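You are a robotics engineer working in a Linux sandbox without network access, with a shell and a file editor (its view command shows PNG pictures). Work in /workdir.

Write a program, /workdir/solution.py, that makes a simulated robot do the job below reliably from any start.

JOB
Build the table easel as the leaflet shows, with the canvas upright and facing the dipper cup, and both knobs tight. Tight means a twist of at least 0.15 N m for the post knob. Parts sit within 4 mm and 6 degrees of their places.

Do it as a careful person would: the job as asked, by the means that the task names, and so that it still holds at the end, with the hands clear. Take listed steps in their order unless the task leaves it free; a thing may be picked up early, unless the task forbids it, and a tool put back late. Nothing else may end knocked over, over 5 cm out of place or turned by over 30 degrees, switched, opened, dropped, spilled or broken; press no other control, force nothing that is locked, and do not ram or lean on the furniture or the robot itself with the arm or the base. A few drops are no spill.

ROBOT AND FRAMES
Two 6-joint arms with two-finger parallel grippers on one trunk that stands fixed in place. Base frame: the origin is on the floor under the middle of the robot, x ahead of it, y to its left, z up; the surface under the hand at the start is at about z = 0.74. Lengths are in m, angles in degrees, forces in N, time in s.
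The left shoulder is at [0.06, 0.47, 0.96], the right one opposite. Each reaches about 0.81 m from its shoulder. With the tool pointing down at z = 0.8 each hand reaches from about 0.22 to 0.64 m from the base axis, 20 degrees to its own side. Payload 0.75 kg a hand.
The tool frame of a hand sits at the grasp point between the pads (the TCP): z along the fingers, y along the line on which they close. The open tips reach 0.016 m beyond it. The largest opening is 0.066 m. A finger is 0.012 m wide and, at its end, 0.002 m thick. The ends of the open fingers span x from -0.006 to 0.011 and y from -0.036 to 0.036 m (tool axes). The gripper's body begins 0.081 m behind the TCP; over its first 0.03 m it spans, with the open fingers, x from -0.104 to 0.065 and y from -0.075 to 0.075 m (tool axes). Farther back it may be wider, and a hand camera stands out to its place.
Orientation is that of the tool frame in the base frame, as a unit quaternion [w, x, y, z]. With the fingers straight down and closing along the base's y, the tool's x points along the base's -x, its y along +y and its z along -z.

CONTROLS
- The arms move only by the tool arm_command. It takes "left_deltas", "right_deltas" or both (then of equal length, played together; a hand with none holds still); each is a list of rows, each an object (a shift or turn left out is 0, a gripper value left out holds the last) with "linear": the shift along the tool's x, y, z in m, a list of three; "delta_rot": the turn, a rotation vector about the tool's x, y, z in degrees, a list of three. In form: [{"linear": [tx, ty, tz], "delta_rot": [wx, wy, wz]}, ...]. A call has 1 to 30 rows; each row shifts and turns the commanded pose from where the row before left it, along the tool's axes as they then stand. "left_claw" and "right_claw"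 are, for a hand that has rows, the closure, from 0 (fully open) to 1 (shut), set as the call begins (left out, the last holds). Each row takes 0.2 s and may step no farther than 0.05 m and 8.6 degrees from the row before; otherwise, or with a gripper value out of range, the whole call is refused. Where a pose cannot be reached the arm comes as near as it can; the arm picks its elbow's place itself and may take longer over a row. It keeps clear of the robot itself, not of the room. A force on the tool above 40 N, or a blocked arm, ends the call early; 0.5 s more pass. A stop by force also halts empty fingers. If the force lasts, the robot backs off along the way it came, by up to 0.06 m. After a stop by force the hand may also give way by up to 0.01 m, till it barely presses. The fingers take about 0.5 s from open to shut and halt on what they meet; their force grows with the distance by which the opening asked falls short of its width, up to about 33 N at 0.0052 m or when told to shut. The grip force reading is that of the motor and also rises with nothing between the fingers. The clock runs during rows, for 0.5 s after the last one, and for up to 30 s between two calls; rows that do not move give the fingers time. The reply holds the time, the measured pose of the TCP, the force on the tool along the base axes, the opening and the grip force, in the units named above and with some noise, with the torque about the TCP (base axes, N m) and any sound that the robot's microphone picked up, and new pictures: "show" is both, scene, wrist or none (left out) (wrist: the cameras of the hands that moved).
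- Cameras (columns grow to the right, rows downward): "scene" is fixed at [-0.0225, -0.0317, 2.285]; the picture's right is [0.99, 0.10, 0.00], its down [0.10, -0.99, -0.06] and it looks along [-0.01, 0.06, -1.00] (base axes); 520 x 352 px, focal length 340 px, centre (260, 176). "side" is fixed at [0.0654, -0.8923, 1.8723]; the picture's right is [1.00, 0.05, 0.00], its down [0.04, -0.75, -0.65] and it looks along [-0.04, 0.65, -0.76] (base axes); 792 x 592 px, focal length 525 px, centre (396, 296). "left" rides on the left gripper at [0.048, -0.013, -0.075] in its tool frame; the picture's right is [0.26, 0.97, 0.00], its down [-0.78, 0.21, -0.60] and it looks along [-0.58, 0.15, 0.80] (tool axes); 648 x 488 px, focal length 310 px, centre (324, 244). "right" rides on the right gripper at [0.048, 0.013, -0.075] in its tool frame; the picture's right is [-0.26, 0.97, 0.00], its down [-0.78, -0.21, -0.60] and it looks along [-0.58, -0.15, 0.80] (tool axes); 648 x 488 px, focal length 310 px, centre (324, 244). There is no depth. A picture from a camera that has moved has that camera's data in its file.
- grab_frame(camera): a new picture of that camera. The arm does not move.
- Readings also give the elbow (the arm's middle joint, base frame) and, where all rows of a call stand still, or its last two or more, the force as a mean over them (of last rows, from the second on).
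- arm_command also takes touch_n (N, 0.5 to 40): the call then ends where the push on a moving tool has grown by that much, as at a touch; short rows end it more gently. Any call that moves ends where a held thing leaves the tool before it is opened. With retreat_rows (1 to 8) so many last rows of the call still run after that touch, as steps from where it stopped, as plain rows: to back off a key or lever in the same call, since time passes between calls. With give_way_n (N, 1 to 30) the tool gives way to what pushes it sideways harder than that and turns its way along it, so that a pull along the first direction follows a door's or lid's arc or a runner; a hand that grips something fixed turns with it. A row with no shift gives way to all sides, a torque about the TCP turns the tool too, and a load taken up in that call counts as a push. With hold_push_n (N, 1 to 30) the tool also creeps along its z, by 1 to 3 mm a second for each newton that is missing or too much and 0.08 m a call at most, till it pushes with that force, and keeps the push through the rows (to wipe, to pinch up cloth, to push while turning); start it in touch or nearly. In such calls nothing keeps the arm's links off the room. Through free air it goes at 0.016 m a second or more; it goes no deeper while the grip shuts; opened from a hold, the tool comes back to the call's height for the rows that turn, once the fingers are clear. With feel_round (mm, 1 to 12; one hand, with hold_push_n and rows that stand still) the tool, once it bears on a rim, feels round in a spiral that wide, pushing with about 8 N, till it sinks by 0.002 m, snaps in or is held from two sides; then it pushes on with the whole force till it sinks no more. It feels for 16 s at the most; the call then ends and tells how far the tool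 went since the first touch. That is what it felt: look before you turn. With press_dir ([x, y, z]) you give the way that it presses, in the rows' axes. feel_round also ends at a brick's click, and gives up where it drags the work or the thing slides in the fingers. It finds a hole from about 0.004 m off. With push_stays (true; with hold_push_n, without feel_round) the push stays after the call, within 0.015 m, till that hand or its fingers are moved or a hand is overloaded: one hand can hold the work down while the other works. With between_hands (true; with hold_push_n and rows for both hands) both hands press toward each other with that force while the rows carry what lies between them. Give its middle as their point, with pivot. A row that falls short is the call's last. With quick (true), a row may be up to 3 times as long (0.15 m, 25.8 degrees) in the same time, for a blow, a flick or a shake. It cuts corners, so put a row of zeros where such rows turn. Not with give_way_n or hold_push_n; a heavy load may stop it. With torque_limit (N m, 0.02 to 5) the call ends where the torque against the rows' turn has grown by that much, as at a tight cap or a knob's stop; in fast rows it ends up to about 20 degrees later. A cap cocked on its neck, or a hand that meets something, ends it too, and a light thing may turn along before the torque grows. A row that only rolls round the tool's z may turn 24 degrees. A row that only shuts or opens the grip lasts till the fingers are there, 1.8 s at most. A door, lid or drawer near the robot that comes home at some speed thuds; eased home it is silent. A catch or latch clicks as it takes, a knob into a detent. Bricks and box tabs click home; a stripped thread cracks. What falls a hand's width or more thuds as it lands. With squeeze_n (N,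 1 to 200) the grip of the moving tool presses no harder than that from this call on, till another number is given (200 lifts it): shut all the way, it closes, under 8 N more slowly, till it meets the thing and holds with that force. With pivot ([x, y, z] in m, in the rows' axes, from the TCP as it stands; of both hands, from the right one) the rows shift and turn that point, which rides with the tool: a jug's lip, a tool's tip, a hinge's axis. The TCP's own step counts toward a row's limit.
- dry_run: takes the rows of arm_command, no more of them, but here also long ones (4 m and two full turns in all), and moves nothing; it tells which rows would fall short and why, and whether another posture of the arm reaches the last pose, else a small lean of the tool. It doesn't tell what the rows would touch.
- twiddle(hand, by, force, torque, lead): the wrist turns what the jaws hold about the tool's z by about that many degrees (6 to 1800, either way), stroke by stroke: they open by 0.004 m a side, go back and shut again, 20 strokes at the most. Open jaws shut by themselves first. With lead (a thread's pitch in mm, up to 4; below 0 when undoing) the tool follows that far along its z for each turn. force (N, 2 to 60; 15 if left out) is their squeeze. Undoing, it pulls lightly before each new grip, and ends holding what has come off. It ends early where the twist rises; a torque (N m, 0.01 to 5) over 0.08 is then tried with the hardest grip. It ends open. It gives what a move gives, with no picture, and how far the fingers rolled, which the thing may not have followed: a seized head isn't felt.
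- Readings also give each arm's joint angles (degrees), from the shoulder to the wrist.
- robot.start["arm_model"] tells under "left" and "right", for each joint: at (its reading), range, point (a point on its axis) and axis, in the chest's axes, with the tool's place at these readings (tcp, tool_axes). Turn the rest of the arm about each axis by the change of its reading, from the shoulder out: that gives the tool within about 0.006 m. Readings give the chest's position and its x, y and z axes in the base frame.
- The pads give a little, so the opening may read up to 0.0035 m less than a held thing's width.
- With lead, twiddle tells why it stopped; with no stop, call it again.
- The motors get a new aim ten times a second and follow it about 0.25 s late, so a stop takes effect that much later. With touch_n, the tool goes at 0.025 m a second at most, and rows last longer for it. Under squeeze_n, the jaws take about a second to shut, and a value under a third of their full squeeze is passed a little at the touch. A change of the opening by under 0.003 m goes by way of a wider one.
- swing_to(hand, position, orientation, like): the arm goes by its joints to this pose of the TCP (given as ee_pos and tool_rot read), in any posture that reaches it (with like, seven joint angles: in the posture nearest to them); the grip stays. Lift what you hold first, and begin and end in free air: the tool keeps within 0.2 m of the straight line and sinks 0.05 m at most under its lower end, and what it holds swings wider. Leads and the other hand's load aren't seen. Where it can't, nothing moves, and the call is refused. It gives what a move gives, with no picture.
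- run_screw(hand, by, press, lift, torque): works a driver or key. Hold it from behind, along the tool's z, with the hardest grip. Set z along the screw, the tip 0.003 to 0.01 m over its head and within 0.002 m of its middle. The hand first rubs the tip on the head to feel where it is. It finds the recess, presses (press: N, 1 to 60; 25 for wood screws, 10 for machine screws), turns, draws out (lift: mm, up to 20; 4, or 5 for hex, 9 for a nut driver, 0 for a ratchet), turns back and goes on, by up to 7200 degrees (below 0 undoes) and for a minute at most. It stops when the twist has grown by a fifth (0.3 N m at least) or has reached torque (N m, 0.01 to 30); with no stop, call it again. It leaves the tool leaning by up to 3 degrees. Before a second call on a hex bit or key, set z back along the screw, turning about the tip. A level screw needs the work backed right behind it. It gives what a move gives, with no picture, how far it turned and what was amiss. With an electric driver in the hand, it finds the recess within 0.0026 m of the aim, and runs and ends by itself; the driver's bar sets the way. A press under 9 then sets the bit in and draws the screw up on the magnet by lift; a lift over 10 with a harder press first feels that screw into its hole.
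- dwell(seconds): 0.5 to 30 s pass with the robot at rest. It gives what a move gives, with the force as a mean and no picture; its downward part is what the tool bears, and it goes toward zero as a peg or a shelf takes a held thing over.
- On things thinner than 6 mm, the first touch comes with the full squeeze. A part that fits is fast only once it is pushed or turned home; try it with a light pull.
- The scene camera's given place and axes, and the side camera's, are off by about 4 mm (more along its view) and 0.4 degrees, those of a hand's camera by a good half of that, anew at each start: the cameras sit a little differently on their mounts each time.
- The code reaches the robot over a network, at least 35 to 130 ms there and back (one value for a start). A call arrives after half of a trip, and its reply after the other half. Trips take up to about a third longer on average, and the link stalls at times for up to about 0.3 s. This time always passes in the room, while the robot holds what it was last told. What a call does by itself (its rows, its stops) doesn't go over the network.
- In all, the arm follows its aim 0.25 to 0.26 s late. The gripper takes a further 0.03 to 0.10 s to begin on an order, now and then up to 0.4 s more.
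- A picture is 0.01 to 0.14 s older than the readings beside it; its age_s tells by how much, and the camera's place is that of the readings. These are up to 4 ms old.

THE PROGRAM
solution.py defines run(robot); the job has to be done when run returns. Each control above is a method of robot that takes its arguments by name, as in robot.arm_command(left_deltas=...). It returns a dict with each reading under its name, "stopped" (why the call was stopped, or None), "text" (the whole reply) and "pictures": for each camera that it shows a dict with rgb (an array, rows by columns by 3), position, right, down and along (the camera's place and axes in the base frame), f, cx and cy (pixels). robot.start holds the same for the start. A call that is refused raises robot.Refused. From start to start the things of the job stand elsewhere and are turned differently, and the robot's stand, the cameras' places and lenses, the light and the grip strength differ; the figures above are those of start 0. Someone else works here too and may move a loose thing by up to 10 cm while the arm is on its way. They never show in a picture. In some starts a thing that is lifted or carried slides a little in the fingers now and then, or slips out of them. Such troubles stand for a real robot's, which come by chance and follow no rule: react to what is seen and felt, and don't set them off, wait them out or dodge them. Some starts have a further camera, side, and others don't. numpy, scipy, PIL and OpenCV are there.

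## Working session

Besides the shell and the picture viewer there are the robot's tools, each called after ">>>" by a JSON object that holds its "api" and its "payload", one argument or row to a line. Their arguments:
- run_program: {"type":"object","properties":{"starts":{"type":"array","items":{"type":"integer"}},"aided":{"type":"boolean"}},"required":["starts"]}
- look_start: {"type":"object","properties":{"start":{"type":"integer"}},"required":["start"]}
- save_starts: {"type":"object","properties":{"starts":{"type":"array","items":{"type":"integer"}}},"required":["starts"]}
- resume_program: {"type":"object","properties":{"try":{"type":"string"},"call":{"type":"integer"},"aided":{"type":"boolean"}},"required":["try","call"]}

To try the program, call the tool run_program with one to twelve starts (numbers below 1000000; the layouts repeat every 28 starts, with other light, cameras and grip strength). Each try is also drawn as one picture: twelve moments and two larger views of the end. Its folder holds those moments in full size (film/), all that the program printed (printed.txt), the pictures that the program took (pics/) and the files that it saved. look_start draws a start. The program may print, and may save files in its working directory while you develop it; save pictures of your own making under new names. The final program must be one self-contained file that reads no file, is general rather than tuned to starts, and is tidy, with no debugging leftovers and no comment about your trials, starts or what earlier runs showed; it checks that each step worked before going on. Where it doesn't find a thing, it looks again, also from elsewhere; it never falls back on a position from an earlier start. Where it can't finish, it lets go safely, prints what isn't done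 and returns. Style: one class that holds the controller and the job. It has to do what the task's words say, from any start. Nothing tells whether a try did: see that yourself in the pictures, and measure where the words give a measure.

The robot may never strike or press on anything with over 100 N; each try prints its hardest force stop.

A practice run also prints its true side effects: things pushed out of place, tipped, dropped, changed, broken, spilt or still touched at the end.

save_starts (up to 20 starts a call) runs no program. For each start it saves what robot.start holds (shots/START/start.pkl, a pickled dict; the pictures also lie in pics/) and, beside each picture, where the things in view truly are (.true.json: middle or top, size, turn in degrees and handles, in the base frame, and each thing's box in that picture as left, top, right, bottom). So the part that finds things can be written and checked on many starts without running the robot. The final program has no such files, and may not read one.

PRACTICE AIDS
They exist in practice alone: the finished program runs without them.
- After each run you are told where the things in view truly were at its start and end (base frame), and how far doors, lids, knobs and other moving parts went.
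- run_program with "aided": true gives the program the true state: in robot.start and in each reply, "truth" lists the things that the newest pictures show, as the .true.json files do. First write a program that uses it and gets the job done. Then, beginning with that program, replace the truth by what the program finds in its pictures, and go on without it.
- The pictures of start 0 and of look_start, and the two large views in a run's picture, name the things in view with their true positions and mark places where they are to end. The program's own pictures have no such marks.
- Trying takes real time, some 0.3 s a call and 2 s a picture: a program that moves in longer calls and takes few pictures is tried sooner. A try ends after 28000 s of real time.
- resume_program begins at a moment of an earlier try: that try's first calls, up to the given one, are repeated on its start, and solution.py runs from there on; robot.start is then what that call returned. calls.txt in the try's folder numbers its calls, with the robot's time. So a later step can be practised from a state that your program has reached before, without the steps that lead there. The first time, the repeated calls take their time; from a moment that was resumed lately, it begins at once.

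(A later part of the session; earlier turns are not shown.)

```bash
cd /workdir; cat tools/devlib.py exp/common.py exp/full.py mk.py mkx.sh va py st; ls tools exp runs runs/034*; cat tools/off.py tools/sets.py
```

```text
# ================= DEV =================
import pickle, io, time, os, base64, traceback
np.set_printoptions(suppress=True, linewidth=200, precision=2)
KIND={'leaflet':'leaflet','easel foot':'foot','easel post':'post','square collar':'collar','grooved ledge':'ledge','landscape canvas':'canvas','clamp bar':'clamp','head rail':'rail','dipper cup':'cup','post knob':'knob','canvas rest':'rest','post holder':'holder'}
class Proxy:
    def __init__(s,robot,n=0): s.r=robot; s.start=robot.start; s.Refused=robot.Refused; s.n=n; s.log=[]; s.truth=robot.start.get('truth'); s.t=robot.start['time']; s.ctl=None; s.seen={}; s.last=robot.start
    def __getattr__(s,name):
        def call(**k):
            d=getattr(s.r,name)(**k); s.n+=1; s.last=d
            if d.get('truth'):
                s.truth=d['truth']
                for t in s.truth: s.seen[t['name'],tuple(np.round(t['centre'],2))]=t
            s.t=d.get('time',s.t)
            if d.get('stopped'): print('   STOPPED',s.n,name,d['stopped'])
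            s.log.append((s.n,name,k,{a:b for a,b in d.items() if a not in('pictures','truth')}))
            return d
        return call
class Pk(pickle.Pickler):
    def persistent_id(s,o):
        for k,v in SHAPES.items():
            if o is v: return k
class Un(pickle.Unpickler):
    def persistent_load(s,k): return SHAPES[k]
def dumps(o):
    f=io.BytesIO(); Pk(f).dump(o); return f.getvalue()
def loads(b): return Un(io.BytesIO(b)).load()
def tpose(t): return shift(*(np.array(t['centre'])*1000-[0,0,t['size'][2]*500]))@turn(Z,t['yaw'])
def draw(view,things,scene,z=1):
    im=cv2.resize(np.clip(view.image[...,::-1],0,255).astype(np.uint8),None,fx=z,fy=z,interpolation=cv2.INTER_CUBIC)
    for t in things:
        for p in (outline(view,t,scene).pixels+.5)*z-.5: cv2.circle(im,(int(p[0]*16),int(p[1]*16)),10+3*z,(0,0,255),-1,cv2.LINE_AA,4)
    return im
class Base(EaselBuilder):
    def __init__(s,robot,state=None):
        s.moves=[]; s.meta=[]
        if state:
            n,d=loads(state); s.__dict__.update(d); s.robot=Proxy(robot,n)
            if 'left_ee_pos' in robot.start: s.read(robot.start)
        else: EaselBuilder.__init__(s,Proxy(robot))
    def p(s,*a): print('[%d %.0fs]'%(s.robot.n,s.robot.t),*a)
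    def state(s): return {k:v for k,v in s.__dict__.items() if k not in('robot','moves','meta','looked')}
    def ck(s,tag=''):
        open('ck_%d.pkl'%s.robot.n,'wb').write(dumps((s.robot.n,s.state()))); s.p('CK',tag,'cpu %.0f'%time.process_time())
    def steer(s,arm,aims,**o):
        q0=arm.joints; a0=arm.aim; r=EaselBuilder.steer(s,arm,aims,**o); s.moves.append((s.robot.n,'steer',arm.hand,q0,a0,np.array(aims),arm.joints,arm.load and arm.load.kind)); return r
    def swing_leg(s,arm,joints):
        q0=arm.joints; a0=arm.aim
        try: EaselBuilder.swing_leg(s,arm,joints)
        except s.robot.Refused as e: s.p('REFUSED',q0,joints,e); raise
        s.moves.append((s.robot.n,'swing',arm.hand,q0,a0,arm.aim[None],arm.joints,arm.load and arm.load.kind))
    def make_view(s,arm,picture):
        v=EaselBuilder.make_view(s,arm,picture); v.n=s.robot.n
        s.meta.append(dumps(dict(n=v.n,hand=v.hand,joints=v.joints,pose=v.pose,balls=v.balls,opening=arm.opening,tune=arm.tune,things=[(t.kind,t.pose) for t in s.things if hasattr(t,"kind")],truth=s.robot.last.get('truth'))))
        return v
    def show(s,views,things,tag='',z=1):
        cv2.imwrite('dbg_%03d%s.jpg'%(views[0].n,tag),np.hstack([draw(v,things,s.things,z) for v in views]))
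    def tr(s,*kinds):
        for t in s.robot.truth or []:
            if KIND.get(t['name']) in kinds: print('    truth',t['name'],t['centre'],t['yaw'],t['tilt'],t['foot_top_z'],{k:v for k,v in t.items() if k not in('name','centre','size','yaw','tilt','box','foot_top_z')} or '')
    def get(s,kind): return [t for t in s.things if t.kind==kind]
    def finish(s):
        pickle.dump((s.moves,s.meta,s.robot.log),open('trace.pkl','wb'))
def run(robot):
    c=Dev(robot,base64.b64decode(STATE) if STATE else None); t=time.time()
    try: c.main()
    except Exception: traceback.print_exc(file=__import__('sys').stdout)
    finally: c.ck('end'); c.finish(); print('real %.0f s cpu %.0f'%(time.time()-t,time.process_time()))
class Com(Base):
    def err(s,arm,goal,pt=(0,0,0)):
        T=s.tool(arm); return np.r_[(apply(T,np.array([pt]))-apply(goal,np.array([pt])))[0],untwist(T@inv(goal))[3:]]
    def F(s,arm): return s.robot.last[arm.hand+'_ft_force']
    def look(s,*arms):
        s.looked=EaselBuilder.look(s,*arms); return s.looked
    def vs(s,t):
        T=[tpose(x) for x in s.robot.seen.values() if KIND.get(x['name'])==t.kind]
        if not T: return ''
        P=min(T,key=lambda P:norm(P[:3,3]-t.pose[:3,3])); p=t.shape.period
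        return 'err %.0f/%.0f'%(norm((P-t.pose)[:3,3]),abs((heading(inv(P)@t.pose)+p/2)%p-p/2))
    def find(s,kind,views,mosaic):
        t=EaselBuilder.find(s,kind,views,mosaic); s.p('find',kind,t.pose[:3,3].round(0),'%.0f m %.2f s %.2f'%(heading(t.pose),t.merit,t.support),s.vs(t)); return t
    def calibrate(s):
        r=EaselBuilder.calibrate(s); s.p('calib',len(r),'med %.1f max %.1f'%(np.median(r),r.max()),r[-2:].round(1)); return r
    def locate(s,t,views):
        T=t.pose
        try: EaselBuilder.locate(s,t,views)
        finally: s.p('  locate',t.kind,untwist(inv(T)@t.pose)[[0,1,2,5]].round(1),'sup %.2f/%.0f'%(t.support,t.shown),s.vs(t)); s.show(views,[t])
    def take(s,m):
        s.p('take',m.thing.kind,m.arm.hand,'cost %.0f tilt %.0f'%(m.cost,np.degrees(np.arcsin(-m.grip[2,0]))),m.thing.pose[:3,3].round(0),'final' if m.final else m.goal[:2,3]); EaselBuilder.take(s,m); s.p('  grip %.1f'%m.arm.opening,s.robot.last[m.arm.hand+'_grasp_force'],s.err(m.arm,m.thing.pose@m.grip).round(1))
    def fit_easel(s,views,*others):
        F=s.foot.pose; EaselBuilder.fit_easel(s,views,*others); others=[o[0] for o in others]; L=[s.foot,*s.mounted()]
        f=lambda T:' '.join('%.1f'%x for x in untwist(T))
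        s.p('  foot',f(inv(F)@s.foot.pose),'|',' '.join('%s %.2f/%.0f'%(x.kind,x.support,x.shown) for x in (L[:3]+L[3:][-1:]+others)),'' if others or len(L)<2 else 'SEAT '+f(inv(s.foot.pose@L[-1].seat)@L[-1].pose)); s.show(views,L+list(others))
    def measure(s,arm,watchers):
        H=arm.hold; EaselBuilder.measure(s,arm,watchers); s.p('  hold',untwist(inv(H)@arm.hold).round(1),len(watchers))
    def offset(s,step,seat,h,part):
        o=EaselBuilder.offset(s,step,seat,h,part); s.p('  h %.1f'%h,o.ravel().round(1)); return o
    def settle(s,arm,goal,points=((0,0,0),),tolerance=.6):
        n=s.robot.n; EaselBuilder.settle(s,arm,goal,points,tolerance); s.p('  settled in',s.robot.n-n,(apply(s.tool(arm),np.array(points))-apply(goal,np.array(points))).ravel().round(1))
    def wind(s,arm):
        r=EaselBuilder.wind(s,arm); s.p('  wind %.0f %.2f'%r,'%.1f'%arm.opening); return r
    def follow(s,arm,path,**o):
        r=EaselBuilder.follow(s,arm,path,**o)
        if arm.load is s.foot and s.foot: s.p('  drag lag',s.err(arm,s.tool(arm,arm.target)).round(1),s.F(arm))
        return r
    def prepare(s):
        s.ck('prepare'); return EaselBuilder.prepare(s)
    def advance(s,step):
        s.ck('step '+step.kind); return EaselBuilder.advance(s,step)
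    def choose_site(s):
        s.ck('surveyed'); EaselBuilder.choose_site(s); s.p('site',s.site[:2,3],heading(s.site))
    def build(s):
        if not s.sightings: s.persist(s.survey,2,'calib')
        if s.site is None: s.choose_site()
        if not s.mounted(): s.persist(s.prepare,25,'prepare')
        for step in s.steps:
            if not step.part: s.persist(functools.partial(s.advance,step),8,step.kind)
        s.park()
class Dev(Com):
    def main(s): s.run()
#!/usr/bin/env python3
"""mk.py [exp.py [run call]] -> solution.py ; without args: the final file"""
import sys,glob,base64,os
os.chdir('/workdir')
parts=sorted(glob.glob('src/*.py')); src=''.join(open(f).read() for f in parts)
open('tools/easel.py','w').write(src+open('tools/devlib.py').read())
if len(sys.argv)>1:
    st=''
    if len(sys.argv)>3: st=base64.b64encode(open(glob.glob('runs/%s*/ck_%s.pkl'%(sys.argv[2],sys.argv[3]))[0],'rb').read()).decode()
    src+=open('tools/devlib.py').read()+open(sys.argv[1]).read()+'\nSTATE=%r\n'%st
compile(src,'solution.py','exec'); open('solution.py','w').write(src)
#!/bin/bash
cd /workdir; f=$1; shift; cat exp/common.py exp/$f.py > /tmp/exp.py; ./mk.py /tmp/exp.py "$@"
#!/bin/bash
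export OMP_NUM_THREADS=1 OPENBLAS_NUM_THREADS=1
echo "$@" | tr ' ' '\n' | timeout 560 xargs -P2 -n1 /workdir/py /workdir/tools/virt.py 2>&1 | grep "^[0-9]" | sort -n
#!/bin/bash
cd /workdir; rm -f view/a.png; PYTHONPATH=$PYTHONPATH:/workdir/tools exec python3 "$@"
#!/usr/bin/env python3
import cv2,numpy as np,glob,sys,os
d=glob.glob('/workdir/runs/%s*'%sys.argv[1])[0]
if len(sys.argv)==2: print(sorted(os.path.basename(f)[4:-4] for f in glob.glob(d+'/dbg_*'))); sys.exit()
ims=[cv2.imread(glob.glob(d+'/dbg_*%s.jpg'%n.zfill(3))[0]) for n in sys.argv[2:]]
T=[im[:,i:i+648] for im in ims for i in range(0,im.shape[1],648)]
if len(T)%2: T.append(0*T[0])
cv2.imwrite('/workdir/view/a.png',np.vstack([np.hstack(T[i:i+2]) for i in range(0,len(T),2)]))
exp:
common.py
e1.py
e10.py
e2.py
e3.py
e4.py
e5.py
e6.py
e7.py
e8.py
e9.py
full.py

runs:
003_start0
004_start11
005_start9
006_start2
007_start2
008_start2
009_start2
010_start2
011_start2
012_start2
013_start2
014_start2
015_start2
016_start2
017_start2
018_start2
019_start2
020_start2
021_start2
022_start2
023_start2
024_start2
025_start2
026_start2
027_start2
028_start2
029_start2
030_start2
031_start2
032_start0
032_start1
032_start4
032_start5
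033_start10
033_start11
033_start13
033_start18
033_start19
033_start20
033_start22
033_start23
033_start26
033_start27
033_start3
033_start7
034_start0
034_start1
034_start10
034_start13
034_start14
034_start2
034_start3
034_start4
034_start5
034_start7
034_start8
034_start9

runs/034_start0:
pics
printed.txt
solution.py

runs/034_start1:
pics
printed.txt
solution.py

runs/034_start10:
pics
printed.txt
solution.py

runs/034_start13:
calls.txt
ck_103.pkl
ck_1139.pkl
ck_1176.pkl
ck_129.pkl
ck_148.pkl
ck_171.pkl
ck_193.pkl
ck_211.pkl
ck_233.pkl
ck_287.pkl
ck_375.pkl
ck_398.pkl
ck_466.pkl
ck_530.pkl
ck_571.pkl
ck_607.pkl
ck_634.pkl
ck_668.pkl
ck_701.pkl
ck_85.pkl
ck_922.pkl
dbg_089.jpg
dbg_103.jpg
dbg_110.jpg
dbg_1139.jpg
dbg_1149.jpg
dbg_1160.jpg
dbg_1163.jpg
dbg_1166.jpg
dbg_1168.jpg
dbg_1171.jpg
dbg_129.jpg
dbg_136.jpg
dbg_148.jpg
dbg_158.jpg
dbg_171.jpg
dbg_180.jpg
dbg_193.jpg
dbg_198.jpg
dbg_211.jpg
dbg_220.jpg
dbg_233.jpg
dbg_243.jpg
dbg_260.jpg
dbg_263.jpg
dbg_272.jpg
dbg_274.jpg
dbg_282.jpg
dbg_284.jpg
dbg_287.jpg
dbg_297.jpg
dbg_315.jpg
dbg_318.jpg
dbg_323.jpg
dbg_325.jpg
dbg_334.jpg
dbg_336.jpg
dbg_339.jpg
dbg_341.jpg
dbg_349.jpg
dbg_351.jpg
dbg_355.jpg
dbg_357.jpg
dbg_362.jpg
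dbg_364.jpg
dbg_370.jpg
dbg_372.jpg
dbg_375.jpg
dbg_386.jpg
dbg_402.jpg
dbg_417.jpg
dbg_420.jpg
dbg_423.jpg
dbg_425.jpg
dbg_433.jpg
dbg_435.jpg
dbg_439.jpg
dbg_441.jpg
dbg_450.jpg
dbg_453.jpg
dbg_456.jpg
dbg_463.jpg
dbg_466.jpg
dbg_474.jpg
dbg_487.jpg
dbg_490.jpg
dbg_499.jpg
dbg_502.jpg
dbg_511.jpg
dbg_514.jpg
dbg_520.jpg
dbg_527.jpg
dbg_530.jpg
dbg_539.jpg
dbg_554.jpg
dbg_557.jpg
dbg_562.jpg
dbg_568.jpg
dbg_571.jpg
dbg_580.jpg
dbg_592.jpg
dbg_595.jpg
dbg_604.jpg
dbg_607.jpg
dbg_615.jpg
dbg_638.jpg
dbg_651.jpg
dbg_654.jpg
dbg_663.jpg
dbg_665.jpg
dbg_668.jpg
dbg_675.jpg
dbg_688.jpg
dbg_691.jpg
dbg_696.jpg
dbg_698.jpg
dbg_701.jpg
dbg_710.jpg
dbg_723.jpg
dbg_726.jpg
dbg_734.jpg
dbg_922.jpg
dbg_931.jpg
dbg_945.jpg
dbg_948.jpg
dbg_957.jpg
film
film.png
pics
printed.txt
solution.py
trace.pkl

runs/034_start14:
pics
printed.txt
solution.py

runs/034_start2:
pics
printed.txt
solution.py

runs/034_start3:
calls.txt
film
film.png
pics
printed.txt
solution.py

runs/034_start4:
pics
printed.txt
solution.py

runs/034_start5:
pics
printed.txt
solution.py

runs/034_start7:
pics
printed.txt
solution.py

runs/034_start8:
pics
printed.txt
solution.py

runs/034_start9:
pics
printed.txt
solution.py

tools:
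base.py
calib_sets.py
devlib.py
dims.py
easel.py
geo.py
k.py
k2.pkl
k2.py
k3.py
lagfit.py
lay.py
lay2.py
off.py
sets.py
virt.py
vis.py
import sys,glob; sys.path.insert(0,'/workdir/tools')
from easel import *
class NoRobot:
    start={'time':0}; Refused=Exception
def load(run,n,cls=Base): return cls(NoRobot(),open(glob.glob('/workdir/runs/%s*/ck_%s.pkl'%(run,n))[0],'rb').read())
def views(run,c=None):
    d=glob.glob('/workdir/runs/%s*'%run)[0]; out=[]
    F={h:sorted((f for f in glob.glob(d+'/pics/*_%s.png'%h)),key=lambda f:int(f.split('/')[-1].split('_')[0])) for h in HANDS}
    for b in pickle.load(open(d+'/trace.pkl','rb'))[1]:
        m=loads(b); v=Record(**m); out.append(v)
    for v in out[::-1]: v.file=F[v.hand].pop()
    return out
def ready(v,tune=None):
    tune=v.tune if tune is None else tune
    v.rgb=cv2.imread(v.file)[...,::-1]; v.image=cv2.GaussianBlur(v.rgb.astype(np.float32),(0,0),.7); v.focal=309.7; v.centre=np.array([323.5,243.5]); v.maps=None
    mount=tuned_mount(v.hand,tune); v.pose=tuned_tool(v.hand,tune,v.joints)@mount; v.free=finger_free(v,mount,v.opening); return v
from off import *
SETS={int(d.split('start')[1]):os.path.basename(d) for d in glob.glob('/workdir/runs/03[23]_*')}
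def tr(s): return pickle.load(open('/workdir/runs/%s/truth.pkl'%SETS[s],'rb'))
def tthings(s): return [new_thing(KIND[t['name']],tpose(t)) for t in tr(s) if t['name'] in KIND]
def tviews(s):
    T=pickle.load(open('/workdir/runs/%s/tune.pkl'%SETS[s],'rb')); return [ready(v,T[v.hand]) for v in views(SETS[s])]
```

```bash
cd /workdir; cat runs/034_start13/printed.txt | cut -c1-200 | head -330
```

```text
[14 22s] calib 2 med 0.3 max 0.3 [0.2 0.3]
[85 182s] calib 16 med 1.0 max 1.6 [1.4 1. ]
[85 182s] find holder [543. 229. 739.] 119 m 0.26 s 0.68 err 5/0
[85 182s] find canvas [ 459. -259.  747.] -73 m 0.56 s 0.84 err 6/1
[85 182s] find ledge [265. 268. 740.] -53 m 0.56 s 0.85 err 3/0
[85 182s] find rail [223.  11. 740.] 86 m 0.72 s 0.98 err 3/0
[85 182s] find clamp [ 314. -228.  742.] 73 m 0.66 s 0.91 err 5/1
[85 182s] find collar [378. 239. 740.] 64 m 0.72 s 0.95 err 3/0
[85 182s] find collar [331. 409. 740.] 1 m 0.57 s 0.93 err 3/1
[85 182s] find cup [324.  25. 741.] 4 m 0.53 s 0.80 err 4/5
[85 182s] find leaflet [ 686. -151.  740.] -87 m 0.25 s 0.70 err 8/1
[85 182s] find knob [318.  98. 740.] 3 m 0.62 s 0.94 err 4/7
[85 182s] find knob [ 196. -256.  739.] 1 m 0.20 s 0.62 err 2/1
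[85 182s] CK surveyed cpu 213
[85 182s] site [340.   0.] -90.0
[85 182s] CK prepare cpu 214
[85 182s] take ledge left cost 61 tilt 0 [265. 268. 740.] [300. 275.]
[89 220s]   locate ledge [ 0.6 -1.1  0.   0.1] sup 0.96/123 err 4/0
[92 227s]   settled in 1 [-0.6  0.5  0.2]
[93 230s]   grip 47.6 32.9 [ 0.1  0.4 -0.2 -0.1  0.  -0.1]
[103 252s]   locate ledge [0.3 1.4 0.  0.3] sup 0.96/124 err 4/1
[103 252s] CK prepare cpu 219
[103 252s] take rail right cost 104 tilt 0 [223.  11. 740.] [ 425. -350.]
[110 273s]   locate rail [ 0.2 -1.3 -0.4 -0.2] sup 0.88/51 err 3/0
[116 287s]   settled in 4 [ 0.2  0.6 -0.7]
[117 289s]   grip 23.3 32.8 [-0.1  1.5 -1.7  0.1 -0.  -0.1]
[129 318s]   locate rail [-0.8 -2.6 -0.  -0.5] sup 0.79/52 err 7/1
[129 318s] CK prepare cpu 226
[129 318s] take knob left cost 29 tilt 0 [318.  98. 740.] [275. 150.]
[136 335s]   locate knob [-0.3 -0.  -0.  -2.8] sup 0.93/51 err 4/5
[139 342s]   settled in 1 [-0.4  0.2  0.4]
[140 345s]   grip 24.7 33.1 [-0.8  1.8 -1.9  0.4  0.  -0.1]
[148 364s]   locate knob [ 0.6 -0.9  0.3  4.7] sup 0.80/51 err 5/5
[148 364s] CK prepare cpu 228
[148 364s] take knob right cost 42 tilt -45 [ 196. -256.  739.] [ 275. -175.]
[158 387s]   locate knob [-3.3 -1.1  0.  -5.2] sup 0.79/56 err 5/6
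[161 396s]   settled in 1 [-0.3  0.5  1.5]
[162 398s]   grip 24.4 32.5 [ 0.   0.9  1.3 -0.1  0.2 -0.1]
[171 420s]   locate knob [ 1.8  0.7 -0.1 -8.9] sup 0.89/55 err 5/1
[171 420s] CK prepare cpu 230
[171 420s] take cup left cost 26 tilt 0 [324.  25. 741.] [300. 200.]
[180 443s]   locate cup [ 0.2 -1.  -0.   3.7] sup 0.68/48 err 5/1
[183 450s]   settled in 1 [ 0.1  0.8 -0.6]
[184 453s]   grip 36.7 33.2 [ 0.2  1.7 -1.3  0.6 -0.2 -0.3]
[193 474s]   locate cup [-0.1 -1.5  0.1 -1. ] sup 0.65/48 err 4/3
[193 474s] CK prepare cpu 235
[193 474s] take foot left cost -80 tilt 10 [460.  -5. 740.] final
[198 489s]   locate foot [ 0.2 -0.4  0.1 -0.1] sup 0.77/88 err 4/0
[202 499s]   settled in 2 [-0.2  0.1  0.7]
[203 502s]   grip 35.5 33.0 [-0.5 -0.2 -0.   0.1  0.1  0.2]
[204 506s]   drag lag [-2.8 -1.6 -0.4 -0.2  0.1 -1.2] [5.2, -5.9, -4.2]
[205 511s]   drag lag [-0.7 -1.3 -0.5 -0.  -0.3 -1.6] [3.2, -7.1, -4.5]
[206 515s]   drag lag [ 2.3  0.7 -0.3  0.3 -0.2 -0.7] [-1.4, 6.3, -1.0]
[207 520s]   drag lag [ 4.2  2.8 -0.5  0.3 -0.3 -1.2] [-2.5, 9.1, 0.3]
[211 529s]   locate foot [ 0.2  0.8 -0.3 -0.6] sup 0.94/110 err 5/0
[211 529s] calib 17 med 1.1 max 1.6 [1.  1.3]
[211 529s] CK prepare cpu 239
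[211 529s] take foot right cost -147 tilt 0 [367.  15. 740.] final
[220 551s]   locate foot [-0.6  0.   0.3  0.1] sup 0.86/99 err 4/0
[223 558s]   settled in 1 [ 0.3 -0.   0.5]
[224 561s]   grip 35.8 33.1 [ 0.2 -0.  -0.2  0.2  0.2 -0.1]
[225 564s]   drag lag [ 0.3 -0.5  0.2  0.2  0.3 -2.1] [4.2, 6.9, -4.6]
[226 566s]   drag lag [-0.1 -0.1  0.1  0.1  0.4 -1.1] [3.1, 5.0, -4.2]
[227 568s]   drag lag [-0.8  0.2 -0.   0.1  0.3 -0.5] [2.9, 3.5, -5.6]
[228 571s]   drag lag [-1.   0.6  0.6 -0.   0.3 -1.6] [-2.8, -2.5, -1.0]
[229 573s]   drag lag [ 1.9 -1.6  0.2 -0.2  0.5 -2.6] [-2.4, -3.2, 0.7]
[233 582s]   locate foot [ 0.5  1.3  0.  -0.9] sup 0.86/140 err 4/1
[233 582s] calib 18 med 1.1 max 1.6 [1.3 0.9]
[233 582s] CK prepare cpu 243
[233 582s] CK step post cpu 243
[233 582s] take post left cost 0 tilt 55 [561. 199. 746.] final
[243 603s]   locate post [-0.2  2.  -0.2  0.8] sup 0.93/60 err 6/1
[247 613s]   settled in 2 [ 0.3 -0.4 -0.2]
[248 616s]   grip 12.8 32.8 [ 1.  -0.7  0.  -0.2 -0.1 -0.2]
[260 642s]   foot -0.3 -0.8 0.3 0.2 -0.3 0.0 | foot 0.87/89 post 0.84/38 
[260 642s]   hold [-0.1 -0.3  0.2  0.3 -0.2  0.2] 2
[263 649s]   foot -0.0 -0.1 -0.5 -0.1 0.1 0.1 | foot 0.88/92 post 0.88/44 
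[263 649s]   hold [-0.  -0.1  0.6 -0.3 -0.  -0. ] 2
[270 666s]   settled in 7 [ 0.5 -1.  -0.2  0.5 -1.  -0.2]
[272 670s]   foot -0.2 -0.2 0.1 -0.0 -0.0 0.1 | foot 0.86/93 post 0.89/37 
[272 670s]   hold [-0.4  1.   0.2  0.8  0.4  0.1] 2
[272 670s]   h 19.7 [ 1.2 -0.8  7.6  1.2 -0.8  7.6]
[274 676s]   foot -0.7 -0.4 -0.7 0.0 0.0 -0.1 | foot 0.84/90 post 0.89/42 
[274 676s]   hold [ 0.2 -0.4 -0.2  0.  -0.1  0.1] 2
[280 691s]   settled in 6 [-0.5  0.3  0.1 -0.5  0.3  0.1]
[282 695s]   foot -0.2 -0.1 0.4 -0.0 0.0 -0.1 | foot 0.85/95 post 0.83/25 
[282 695s]   hold [ 0.1  0.2  0.  -0.1 -0.1 -0. ] 2
[282 695s]   h 19.7 [0.7 0.1 2.9 0.7 0.1 2.9]
[284 701s]   foot -0.3 0.7 0.2 0.1 0.3 -0.1 | foot 0.83/118 post 0.80/22 
[284 701s]   hold [-0.  -0.1 -0.   0.1  0.  -0.1] 2
[284 701s]   h 0.0 [-0.1  0.1  0.8 -0.1  0.1  0.8]
[287 710s]   foot 0.1 0.0 -0.5 0.0 -0.2 -0.0 | foot 0.89/125 post 0.86/76 SEAT 0.3 0.1 0.1 -0.0 -0.0 1.0
[287 710s] calib 20 med 1.1 max 1.7 [1.6 1.4]
[287 710s] CK step post cpu 256
[287 710s] take post left cost 0 tilt 55 [527. 260. 745.] final
[297 736s]   locate post [0.3 4.  0.3 1.6] sup 0.88/60 err 8/0
[302 750s]   settled in 3 [-0.2 -0.2 -0.2]
[303 753s]   grip 13.2 33.2 [ 0.5 -0.9 -0.1  0.1  0.  -0.1]
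[315 782s]   foot -0.1 0.3 -0.6 0.2 -0.3 -0.2 | foot 0.88/184 post 0.82/12 post 0.90/55 
[315 782s]   hold [-0.2 -1.9 -0.1 -0.1 -0.2  0.1] 2
[318 790s]   foot 0.7 0.5 0.4 0.1 0.1 -0.2 | foot 0.86/199 post 0.76/10 post 0.87/57 
[318 790s]   hold [-0.  -0.7  1.5  0.   0.1 -0.1] 2
[321 800s]   settled in 3 [ 0.3 -0.2 -0.5  0.3 -0.2 -0.5]
[323 804s]   foot 0.0 0.2 -0.3 0.1 0.0 0.0 | foot 0.88/202 post 0.75/9 post 0.55/74 
[323 804s]   hold [-0.9  2.6  0.1  2.   0.8 -0.2] 2
[323 804s]   h 19.7 [ 0.6 -1.7  8.1  0.6 -1.7  8.1]
[325 810s]   foot -0.7 -0.3 -0.2 -0.1 0.0 0.1 | foot 0.86/197 post 0.77/10 post 0.86/57 
[325 810s]   hold [ 0.4  1.6  0.4  1.9 -0.3  0.3] 2
[332 828s]   settled in 7 [1.6 0.1 1.5 1.6 0.1 1.5]
[334 831s]   foot 0.1 0.3 0.3 0.1 0.1 0.1 | foot 0.88/199 post 0.78/10 post 0.85/60 
[334 831s]   hold [ 0.1  1.7  0.1  1.8 -0.2  0. ] 2
[334 831s]   h 19.7 [ 3.9 -1.   9.1  3.9 -1.   9.1]
[336 836s]   foot -0.4 -0.3 0.2 -0.1 -0.1 -0.1 | foot 0.88/191 post 0.81/11 post 0.86/54 
[336 836s]   hold [ 0.   0.   0.1  0.1 -0.   0. ] 2
[337 840s]   settled in 1 [-0.5 -0.3 -0.4 -0.5 -0.3 -0.4]
[339 844s]   foot -0.0 0.1 -0.4 -0.2 -0.1 -0.0 | foot 0.88/192 post 0.78/10 post 0.83/63 
[339 844s]   hold [-0.4  1.7 -0.8  1.7  0.4 -0. ] 2
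[339 844s]   h 19.7 [-0.3 -0.9  7.2 -0.3 -0.9  7.2]
[341 849s]   foot 0.2 -0.1 0.1 0.2 0.1 0.0 | foot 0.88/187 post 0.81/11 post 0.89/53 
[341 849s]   hold [ 0.2  0.5  1.   0.2 -0.2 -0. ] 2
[347 864s]   settled in 6 [ 0.2  0.2 -0.   0.2  0.2 -0. ]
[349 867s]   foot -0.2 -0.0 0.3 0.0 0.0 -0.0 | foot 0.88/192 post 0.80/11 post 0.83/58 
[349 867s]   hold [ 0.1  1.4  0.2  1.2 -0.1  0.1] 2
[349 867s]   h 19.7 [ 4.2 -2.7  9.3  4.2 -2.7  9.3]
[351 872s]   foot 0.1 -0.1 -0.3 -0.0 0.1 0.0 | foot 0.87/187 post 0.82/11 post 0.88/53 
[351 872s]   hold [ 0.1 -0.2 -0.   0.  -0.  -0. ] 2
[353 878s]   settled in 2 [ 0.5 -0.   0.   0.5 -0.   0. ]
[355 882s]   foot -0.2 0.3 0.1 0.0 -0.0 0.1 | foot 0.87/190 post 0.81/11 post 0.86/57 
[355 882s]   hold [ 0.   0.9  0.   0.8 -0.1  0. ] 2
[355 882s]   h 19.7 [ 4.1 -1.6  9.1  4.1 -1.6  9.1]
[357 887s]   foot 0.3 -0.2 -0.2 -0.0 -0.0 0.0 | foot 0.86/186 post 0.82/11 post 0.88/53 
[357 887s]   hold [ 0.1 -0.1  0.1  0.  -0.  -0. ] 2
[360 895s]   settled in 3 [-0.3 -0.3  0.7 -0.3 -0.3  0.7]
[362 899s]   foot -0.1 -0.0 0.2 -0.0 -0.0 -0.1 | foot 0.87/185 post 0.81/12 post 0.86/58 
[362 899s]   hold [ 0.   0.7  0.   0.7 -0.  -0. ] 2
[362 899s]   h 19.7 [ 4.1 -4.4  9.3  4.1 -4.4  9.3]
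[364 904s]   foot 0.4 -0.1 -0.3 -0.0 0.1 0.1 | foot 0.85/182 post 0.80/12 post 0.87/54 
[364 904s]   hold [ 0.  -0.2  0.1  0.1  0.   0. ] 2
[368 915s]   settled in 4 [-0.2  0.2  0.3 -0.2  0.2  0.3]
[370 918s]   foot -0.5 -0.1 0.5 0.2 0.2 -0.0 | foot 0.83/208 post 0.82/10 post 0.83/55 
[370 918s]   hold [ 0.1  0.5 -0.4  0.1 -0.2  0. ] 2
[370 918s]   h 19.7 [ 0.3  0.3 -2.   0.3  0.3 -2. ]
[372 924s]   foot -0.2 0.1 -0.0 -0.0 0.1 0.1 | foot 0.79/226 post 0.77/8 post 0.84/63 
[372 924s]   hold [-0.1  0.6  0.3  0.2  0.1 -0. ] 2
[372 924s]   h 0.0 [0.4 0.1 0.2 0.4 0.1 0.2]
[375 933s]   foot 0.1 -0.2 -0.3 -0.2 -0.1 0.1 | foot 0.82/238 post 0.85/36 post 0.86/113 SEAT -0.0 -0.0 0.2 -0.0 0.2 1.2
[375 933s] calib 22 med 1.1 max 1.8 [0.8 1.2]
[375 933s] CK step collar cpu 285
[375 933s] take collar left cost 21 tilt 48 [331. 409. 740.] final
[386 959s]   locate collar [0. 0. 0. 0.] sup 0.00/79 err 4/1
Looking again: the collar is not where it was.
[398 985s] find collar [399. 402. 740.] 1 m 0.53 s 0.85 err 3/1
[398 985s] CK step collar cpu 288
[398 985s] take collar left cost 10 tilt 52 [399. 402. 740.] final
[402 997s]   locate collar [-0.   2.4 -0.8  0.1] sup 0.89/68 err 1/1
[407 1009s]   settled in 3 [ 0.7 -0.3  0. ]
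[408 1011s]   grip 24.8 32.9 [ 2.9 -1.1  0.1 -0.1 -0.2 -0.2]
[417 1032s]   foot 1.8 1.3 -0.1 -0.0 -0.1 -0.2 | foot 0.86/125 post 0.73/63 post 0.81/118 collar 0.60/116 
[417 1032s]   hold [-0.6  0.9 -0.3 -2.9 -0.6 -0.1] 2
[420 1040s]   foot -0.3 0.6 0.2 -0.0 0.1 -0.0 | foot 0.88/125 post 0.69/63 post 0.87/59 collar 0.64/115 
[420 1040s]   hold [-0.1  0.3 -0.   0.1 -0.2  0.2] 2
[421 1044s]   settled in 1 [-0.3  0.2  0.9 -0.3  0.2  0.9]
[423 1048s]   foot 0.8 -0.7 -0.2 -0.1 -0.1 0.0 | foot 0.88/125 post 0.69/63 post 0.73/30 collar 0.59/116 
[423 1048s]   hold [ 0.8  0.3  0.   0.1 -0.   0.1] 2
[423 1048s]   h 150.3 [ 1.6 -1.1  6.7  1.6 -1.1  6.7]
[425 1054s]   foot -0.5 0.4 0.3 0.0 0.0 -0.1 | foot 0.86/125 post 0.68/64 post 0.83/71 collar 0.61/115 
[425 1054s]   hold [-0.8 -0.3 -0.  -0.1  0.1 -0.1] 2
[431 1070s]   settled in 6 [-0.4  0.3  0.2 -0.4  0.3  0.2]
[433 1074s]   foot -0.1 -0.8 -1.2 -0.1 0.1 0.2 | foot 0.87/125 post 0.67/64 post 0.78/33 collar 0.62/117 
[433 1074s]   hold [ 0.9  0.1 -0.   0.  -0.   0.1] 2
[433 1074s]   h 150.3 [1.5 0.1 8.1 1.5 0.1 8.1]
[435 1080s]   foot 0.1 0.5 1.4 0.1 -0.1 -0.2 | foot 0.84/125 post 0.69/64 post 0.85/57 collar 0.63/117 
[435 1080s]   hold [-0.8 -0.2  0.  -0.1  0.1 -0.2] 2
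[437 1086s]   settled in 2 [-0.3 -0.1 -0.1 -0.3 -0.1 -0.1]
[439 1090s]   foot 0.2 0.0 -1.1 -0.1 -0.0 0.1 | foot 0.87/125 post 0.66/64 post 0.73/35 collar 0.64/116 
[439 1090s]   hold [ 0.8  0.3  0.   0.  -0.   0.1] 2
[439 1090s]   h 150.3 [ 0.9 -2.9  8.3  0.9 -2.9  8.3]
[441 1095s]   foot -0.3 0.0 1.0 0.1 0.1 -0.1 | foot 0.86/125 post 0.65/64 post 0.89/65 collar 0.62/115 
[441 1095s]   hold [-0.8 -0.3  0.  -0.   0.1 -0. ] 2
[448 1112s]   settled in 7 [-0.4  0.9 -0.7 -0.4  0.9 -0.7]
[450 1116s]   foot -0.0 0.2 -0.9 0.0 -0.1 0.0 | foot 0.87/125 post 0.65/64 post 0.79/29 collar 0.68/115 
[450 1116s]   hold [ 0.7  0.4  0.   0.  -0.1  0.2] 2
[450 1116s]   h 150.3 [ 2.5 -0.9  0.4  2.5 -0.9  0.4]
[451 1121s]   h 125.0 [ 3.8 -1.5  5.7  3.8 -1.5  5.7]
[453 1125s]   foot -0.2 -0.3 1.3 0.0 0.1 0.0 | foot 0.86/125 post 0.64/64 post 0.85/67 collar 0.55/88 
[453 1125s]   hold [-0.8 -0.7  0.6 -0.3  0.3 -0. ] 2
[454 1129s]   settled in 1 [ 0.3 -0.   0.8  0.3 -0.   0.8]
[456 1133s]   foot 0.2 -0.9 -0.8 0.0 -0.1 0.1 | foot 0.87/125 post 0.64/64 post 0.78/29 collar 0.58/88 
[456 1133s]   hold [ 0.7 -0.7  0.1  0.3 -0.1  0.1] 2
[456 1133s]   h 150.3 [ 3.  -0.3  0.4  3.  -0.3  0.4]
[457 1137s]   h 125.0 [2.3 1.  0.8 2.3 1.  0.8]
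[458 1140s]   h 99.7 [ 2.6  1.3 -0.3  2.6  1.3 -0.3]
[459 1143s]   h 74.4 [3.4 1.7 1.2 3.4 1.7 1.2]
[460 1146s]   h 49.1 [2.8 1.9 0.9 2.8 1.9 0.9]
[461 1148s]   h 23.8 [ 3.2 -0.2  1.4  3.2 -0.2  1.4]
[463 1152s]   foot -0.4 -0.4 0.0 0.0 0.1 -0.0 | foot 0.85/141 post 0.65/64 post 0.77/80 collar 0.68/58 
[463 1152s]   hold [-0.1  0.4  0.7  3.   0.3 -0.1] 2
[463 1152s]   h 0.0 [ 4.6 -0.3  0.7  4.6 -0.3  0.7]
[466 1162s]   foot -0.2 0.4 0.3 0.0 0.1 0.1 | foot 0.88/165 post 0.65/64 post 0.83/114 collar 0.83/84 SEAT 0.2 0.4 -0.1 -0.1 0.0 0.5
[466 1162s] calib 24 med 1.2 max 2.0 [1.  1.5]
[466 1162s] CK step collar cpu 313
[466 1162s] take collar left cost 35 tilt 48 [378. 239. 740.] final
[474 1185s]   locate collar [-3.   1.6 -0.9 -0.3] sup 0.96/72 err 6/0
[477 1192s]   settled in 1 [0.7 0.3 0.3]
[478 1195s]   grip 25.1 32.5 [ 2.3 -0.1 -0.2 -0.3 -0.3  0.3]
[487 1219s]   foot 0.4 0.1 0.3 -0.1 -0.1 -0.1 | foot 0.82/83 post 0.73/118 post 0.62/54 collar 0.77/34 collar 0.54/111 
[487 1219s]   hold [-2.8  0.2 -1.5  0.6 -7.2 -0.2] 2
[490 1227s]   foot 0.4 1.3 -0.8 0.1 -0.1 -0.1 | foot 0.84/82 post 0.68/62 post 0.59/54 collar 0.79/33 collar 0.59/115 
[490 1227s]   hold [-0.2 -0.1  0.1  0.1  0.1  0.2] 2
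[497 1244s]   settled in 7 [ 0.2  0.5 -0.2  0.2  0.5 -0.2]
[499 1248s]   foot 0.2 -0.8 -0.2 0.1 0.1 0.2 | foot 0.86/81 post 0.75/30 post 0.63/54 collar 0.80/33 collar 0.45/90 
[499 1248s]   hold [-0.3 -0.   0.1 -0.2 -0.1  0. ] 2
[499 1248s]   h 150.3 [ 3.5 -0.1  0.4  3.5 -0.1  0.4]
[500 1252s]   h 125.0 [ 4.2 -2.4 18.1  4.2 -2.4 18.1]
[502 1257s]   foot -0.4 1.4 -0.1 -0.1 0.0 -0.4 | foot 0.83/82 post 0.73/87 post 0.59/54 collar 0.80/33 collar 0.62/115 
[502 1257s]   hold [ 0.7 -0.8  0.3  0.1  0.4 -0.2] 2
[509 1275s]   settled in 7 [0.6 0.2 0.9 0.6 0.2 0.9]
[511 1279s]   foot -0.6 1.1 2.3 -0.0 -0.1 0.0 | foot 0.82/81 post 0.67/35 post 0.63/54 collar 0.79/33 collar 0.54/115 
[511 1279s]   hold [ 0.7  0.8  0.   0.  -0.1  0.1] 2
[511 1279s]   h 150.3 [-0.4  0.1 -3.6 -0.4  0.1 -3.6]
[512 1284s]   h 125.0 [ 0.5 -0.7  6.2  0.5 -0.7  6.2]
[514 1288s]   foot 1.2 0.7 -2.4 0.0 0.2 -0.0 | foot 0.84/82 post 0.79/103 post 0.61/54 collar 0.81/42 collar 0.84/114 
[514 1288s]   hold [ 0.8  0.1  1.6 -0.1  1.  -0. ] 2
[518 1299s]   settled in 4 [ 0.   0.1 -0.4  0.   0.1 -0.4]
[520 1303s]   foot -0.2 1.0 0.9 -0.0 -0.1 -0.0 | foot 0.85/81 post 0.61/32 post 0.65/54 collar 0.78/33 collar 0.83/114 
[520 1303s]   hold [-0.3 -0.8  0.  -0.1  0.1  0.1] 2
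[520 1303s]   h 150.3 [-0.5  0.1 -0.8 -0.5  0.1 -0.8]
[521 1307s]   h 125.0 [-0.5 -1.9 -0.1 -0.5 -1.9 -0.1]
[522 1310s]   h 99.7 [-0.2 -1.1  0.4 -0.2 -1.1  0.4]
[523 1312s]   h 74.4 [ 0.6 -1.3  1.7  0.6 -1.3  1.7]
[524 1315s]   h 49.1 [ 0.3  1.  -1.3  0.3  1.  -1.3]
[525 1318s]   h 23.8 [ 0.6 -0.8  3.8  0.6 -0.8  3.8]
[527 1322s]   foot 1.8 -0.9 -1.1 0.0 0.1 0.6 | foot 0.73/120 post 0.64/77 post 0.69/55 collar 0.76/33 collar 0.78/53 
[527 1322s]   hold [ 0.3  0.8  0.2 -0.4 -0.5 -0.1] 2
[527 1322s]   h 0.0 [ 0.7 -0.4  1.8  0.7 -0.4  1.8]
[530 1331s]   foot -0.4 -3.8 1.0 0.0 0.0 0.1 | foot 0.88/146 post 0.75/112 post 0.66/59 collar 0.78/84 SEAT -0.2 0.1 -0.0 0.1 -0.1 0.3
[530 1331s] calib 26 med 1.2 max 2.1 [0.6 1.9]
[530 1331s] CK step ledge cpu 335
[530 1331s] take ledge left cost 27 tilt 16 [300. 276. 740.] final
[539 1355s]   locate ledge [ 0.1  1.7 -0.1  0. ] sup 0.96/118 err 2/1
[542 1363s]   settled in 1 [-0.2 -0.4  0.8]
[543 1365s]   grip 47.7 33.3 [ 0.1 -0.4  0.5  0.1 -0.3 -0. ]
[554 1393s]   foot 0.5 0.8 -0.0 -0.2 -0.1 -0.1 | foot 0.69/40 post 0.81/50 post 0.70/55 collar 0.87/54 ledge 0.91/182 
[554 1393s]   hold [-0.   0.  -0.6 -0.1  0.3  0.2] 2
[557 1402s]   foot -0.2 -0.2 -0.1 0.1 0.0 -0.0 | foot 0.70/41 post 0.83/26 post 0.67/16 collar 0.83/61 ledge 0.91/234 
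[557 1402s]   hold [ 0.1  0.  -0.   0.1 -0.  -0. ] 2
[560 1411s]   settled in 3 [ 0.4 -0.3  0.7  0.1 -0.3  0.3]
[562 1415s]   foot -0.2 -0.1 0.6 -0.1 -0.0 -0.1 | foot 0.70/42 post 0.89/49 post 0.62/13 collar 0.89/59 ledge 0.87/238 
[562 1415s]   hold [ 0.  -0.   0.1 -0.  -0.1  0. ] 2
[562 1415s]   h 124.3 [-0.1 -0.5 -0.9  0.5 -0.5 -1.5]
[563 1420s]   h 99.1 [-0.4 -0.5 -1.  -0.5 -0.5 -1.4]
[564 1423s]   h 74.0 [-0.9  0.7 -2.3 -1.   0.7 -3.8]
[565 1425s]   h 48.8 [-0.2  0.5  0.9  0.1  0.5 -0.2]
[566 1428s]   h 23.7 [-0.1 -0.2 -0.5 -0.3 -0.2 -1.2]
[568 1432s]   foot -0.4 -0.1 -0.8 -0.0 -0.1 0.0 | foot 0.83/28 post 0.77/79 post 0.73/8 collar 0.00/0 ledge 0.88/175 
[568 1432s]   hold [ 0.2  0.  -0.2  0.  -0.2 -0.1] 2
[568 1432s]   h 0.0 [ 0.4 -0.1  0.1  0.6 -0.1  0.6]
[571 1445s]   foot -0.6 -0.0 1.0 -0.1 0.2 -0.1 | foot 0.90/27 post 0.69/138 post 0.72/56 ledge 0.91/229 SEAT 0.0 0.3 0.0 -0.1 0.1 0.3
[571 1445s] CK step canvas cpu 353
[571 1445s] take canvas right cost 17 tilt -20 [ 459. -259.  747.] final
[580 1465s]   locate canvas [-0.6 -1.  -1.1  0.2] sup 0.67/40 err 7/0
[583 1472s]   settled in 1 [ 0.7 -0.4 -0.3]
[584 1474s]   grip 14.9 32.8 [ 0.7 -0.5 -0.7  0.1  0.   0. ]
[592 1491s]   foot 0.0 0.2 -0.1 -0.1 0.1 0.3 | foot 0.91/99 post 0.59/4 post 0.82/62 ledge 0.90/184 canvas 0.65/37 
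[592 1491s]   hold [ 1.  -0.1 -0.8 -0.1 -0.7 -0.2] 2
[595 1503s]   foot 0.2 -0.0 -0.9 -0.1 -0.1 -0.0 | foot 0.91/107 post 0.61/3 post 0.78/60 ledge 0.88/138 canvas 0.90/67 
[595 1503s]   hold [-1.   0.4  0.9  0.2  0.7  0.2] 2
[602 1521s]   settled in 7 [ 0.4 -0.5  0.4  0.6 -0.5  0.1]
[604 1525s]   foot 0.0 0.1 0.1 -0.0 0.1 -0.1 | foot 0.91/107 post 0.59/3 post 0.76/61 ledge 0.85/137 canvas 0.84/51 
[604 1525s]   hold [ 0.8  0.  -0.5  0.1 -0.2 -0.2] 2
[604 1525s]   h 0.0 [ 0.7 -0.9 -0.8  0.5 -0.9 -0.5]
[607 1537s]   foot 0.1 0.3 1.1 -0.1 -0.1 0.1 | foot 0.88/118 post 0.71/55 post 0.71/122 canvas 0.88/70 SEAT 0.0 0.2 -0.5 -0.3 0.1 0.2
[607 1537s] calib 28 med 1.2 max 2.4 [2.4 2.4]
[607 1537s] CK step clamp cpu 364
[607 1537s] take clamp right cost 17 tilt 15 [ 314. -228.  742.] final
[615 1557s]   locate clamp [ 0.9  1.3 -0.4  0. ] sup 0.87/44 err 5/1
[619 1567s]   settled in 2 [ 0.5  0.8 -0.2]
[620 1569s]   grip 27.0 33.0 [ 1.4  1.1 -0.2  0.3 -0.3 -0.1]
   STOPPED 621 arm_command stopped in row 10 (right hand): the held thing left the tool; the commanded pose is now the measured one
Looking again: the clamp slipped out of the fingers.
[634 1598s] find clamp [ 310. -227.  740.] 71 m 0.64 s 0.91 err 5/1
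[634 1598s] CK step clamp cpu 368
[634 1598s] take clamp right cost 23 tilt 15 [ 310. -227.  740.] final
[638 1611s]   locate clamp [-0.8  0.1 -0.1  0.1] sup 0.87/44 err 6/1
[641 1618s]   settled in 1 [-0.5 -0.7  1. ]
[642 1620s]   grip 27.4 32.7 [ 0.8 -0.1  0.7 -0.2 -0.1 -0.1]
[651 1642s]   foot 0.5 -0.8 -0.2 -0.1 -0.2 0.2 | foot 0.77/7 post 0.79/54 post 0.74/58 canvas 0.93/41 clamp 0.83/62 
[651 1642s]   hold [ 0.8  0.  -0.4 -0.1 -0.1 -0.1] 2
[654 1649s]   foot -0.1 0.4 0.9 0.0 0.1 0.1 | foot 0.87/13 post 0.93/26 post 0.77/31 canvas 0.87/41 clamp 0.93/72 
[654 1649s]   hold [ 1.2 -0.   0.2  0.   0.2  0. ] 2
[661 1667s]   settled in 7 [-0.1 -0.3 -1.3 -0.  -0.3 -1.2]
[663 1671s]   foot 0.4 -0.4 -0.9 -0.1 -0.0 -0.1 | foot 0.86/13 post 0.84/21 post 0.70/30 canvas 0.91/41 clamp 0.93/89 
[663 1671s]   hold [ 0.3 -0.   0.1 -0.   0.  -0. ] 2
[663 1671s]   h 26.8 [ 0.1 -0.   1.8  1.4 -0.1  1.7]
[665 1678s]   foot 0.2 0.5 0.7 0.1 0.0 -0.1 | foot 0.88/15 post 0.81/41 post 0.70/101 canvas 0.85/15 clamp 0.90/84 
[665 1678s]   hold [ 0.4 -0.1  0.   0.1  0.1  0.1] 2
[665 1678s]   h 0.0 [-0.3  0.4 -0.5  0.4  0.4 -1.1]
[668 1688s]   foot -0.4 -0.7 0.1 -0.0 -0.2 0.1 | foot 0.85/12 post 0.83/42 post 0.75/107 clamp 0.90/91 SEAT -0.1 -0.0 -0.4 0.1 0.2 0.2
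[668 1688s] CK step rail cpu 380
[668 1688s] take rail right cost 17 tilt 15 [ 423. -352.  740.] final
[675 1706s]   locate rail [-0.4  0.4 -0.3 -0. ] sup 0.96/51 err 7/1
[679 1715s]   settled in 2 [-0.6 -0.5 -0.8]
[680 1718s]   grip 22.9 33.2 [-0.1  0.1 -0.9  0.4 -0.2 -0. ]
[688 1736s]   foot -0.3 0.2 0.4 -0.1 -0.2 -0.0 | foot 0.79/8 post 0.84/60 post 0.84/63 clamp 0.88/73 rail 0.93/59 
[688 1736s]   hold [ 2.3 -0.1  0.3 -0.1  0.1  0.3] 2
[691 1744s]   foot 0.2 0.2 0.1 0.0 0.0 -0.0 | foot 0.81/9 post 0.79/59 post 0.86/61 clamp 0.86/74 rail 0.96/97 
[691 1744s]   hold [ 0.2 -0.   0.2 -0.  -0.1 -0. ] 2
[694 1753s]   settled in 3 [ 0.2 -0.5 -0.1  0.2 -0.5  0.1]
[696 1757s]   foot 0.2 0.1 -0.1 0.0 0.0 -0.0 | foot 0.84/11 post 0.73/43 post 0.83/47 clamp 0.87/73 rail 0.97/112 
[696 1757s]   hold [-0.   0.  -0.2 -0.1  0.2  0.1] 2
[696 1757s]   h 16.0 [-0.5 -0.9 -1.6 -0.1 -0.9 -1.8]
[698 1763s]   foot -0.2 0.3 -0.2 -0.0 0.1 0.0 | foot 0.86/12 post 0.83/17 post 0.85/23 clamp 0.91/64 rail 0.82/116 
[698 1763s]   hold [ 0.   0.  -0.1  0.1  0.   0.1] 2
[698 1763s]   h 0.0 [ 0.8 -1.2  0.4  1.  -1.2 -0.4]
[701 1773s]   foot 0.2 -0.6 0.0 -0.2 0.0 -0.1 | foot 0.76/6 post 0.83/17 post 0.74/23 rail 0.86/137 SEAT 0.6 0.4 0.0 0.1 -0.2 -0.1
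[701 1773s] CK step knob cpu 393
[701 1773s] take knob left cost 11 tilt 0 [275. 149. 740.] final
[710 1794s]   locate knob [-1.1  0.6  0.2  4.4] sup 0.78/53 err 4/1
[713 1802s]   settled in 1 [-0.4  0.5  0.4]
[714 1804s]   grip 24.8 33.0 [-1.   1.9 -1.   0.2 -0.  -0.1]
[723 1828s]   foot -0.9 -0.2 -1.1 -0.2 0.2 0.2 | foot 0.87/33 post 0.00/0 post 0.85/18 rail 0.81/77 knob 0.87/64 
[723 1828s]   hold [ 0.2 -1.2 -0.3  1.8  0.   0. ] 2
[726 1835s]   foot 0.5 -0.5 -0.1 -0.0 -0.1 -0.1 | foot 0.88/33 post 0.00/0 post 0.71/17 rail 0.86/72 knob 0.89/63 
[726 1835s]   hold [ 0.  -0.1 -0.2  0.2 -0.1  0. ] 2
[732 1850s]   settled in 6 [0.5 0.2 0.3 0.5 0.2 0.3]
[734 1854s]   foot -0.3 0.3 0.0 -0.1 -0.0 0.1 | foot 0.89/30 post 0.00/0 post 0.74/10 rail 0.90/49 knob 0.83/63 
[734 1854s]   hold [ 0.   0.3  0.2  1.  -0.1 -0. ] 2
[734 1854s]   h 4.0 [ 0.2 -0.3  2.5  0.2 -0.3  2.5]
[751 1886s]   wind 300 0.08 24.8
[756 1899s]   settled in 2 [ 0.6 -0.5 -0.6]
```

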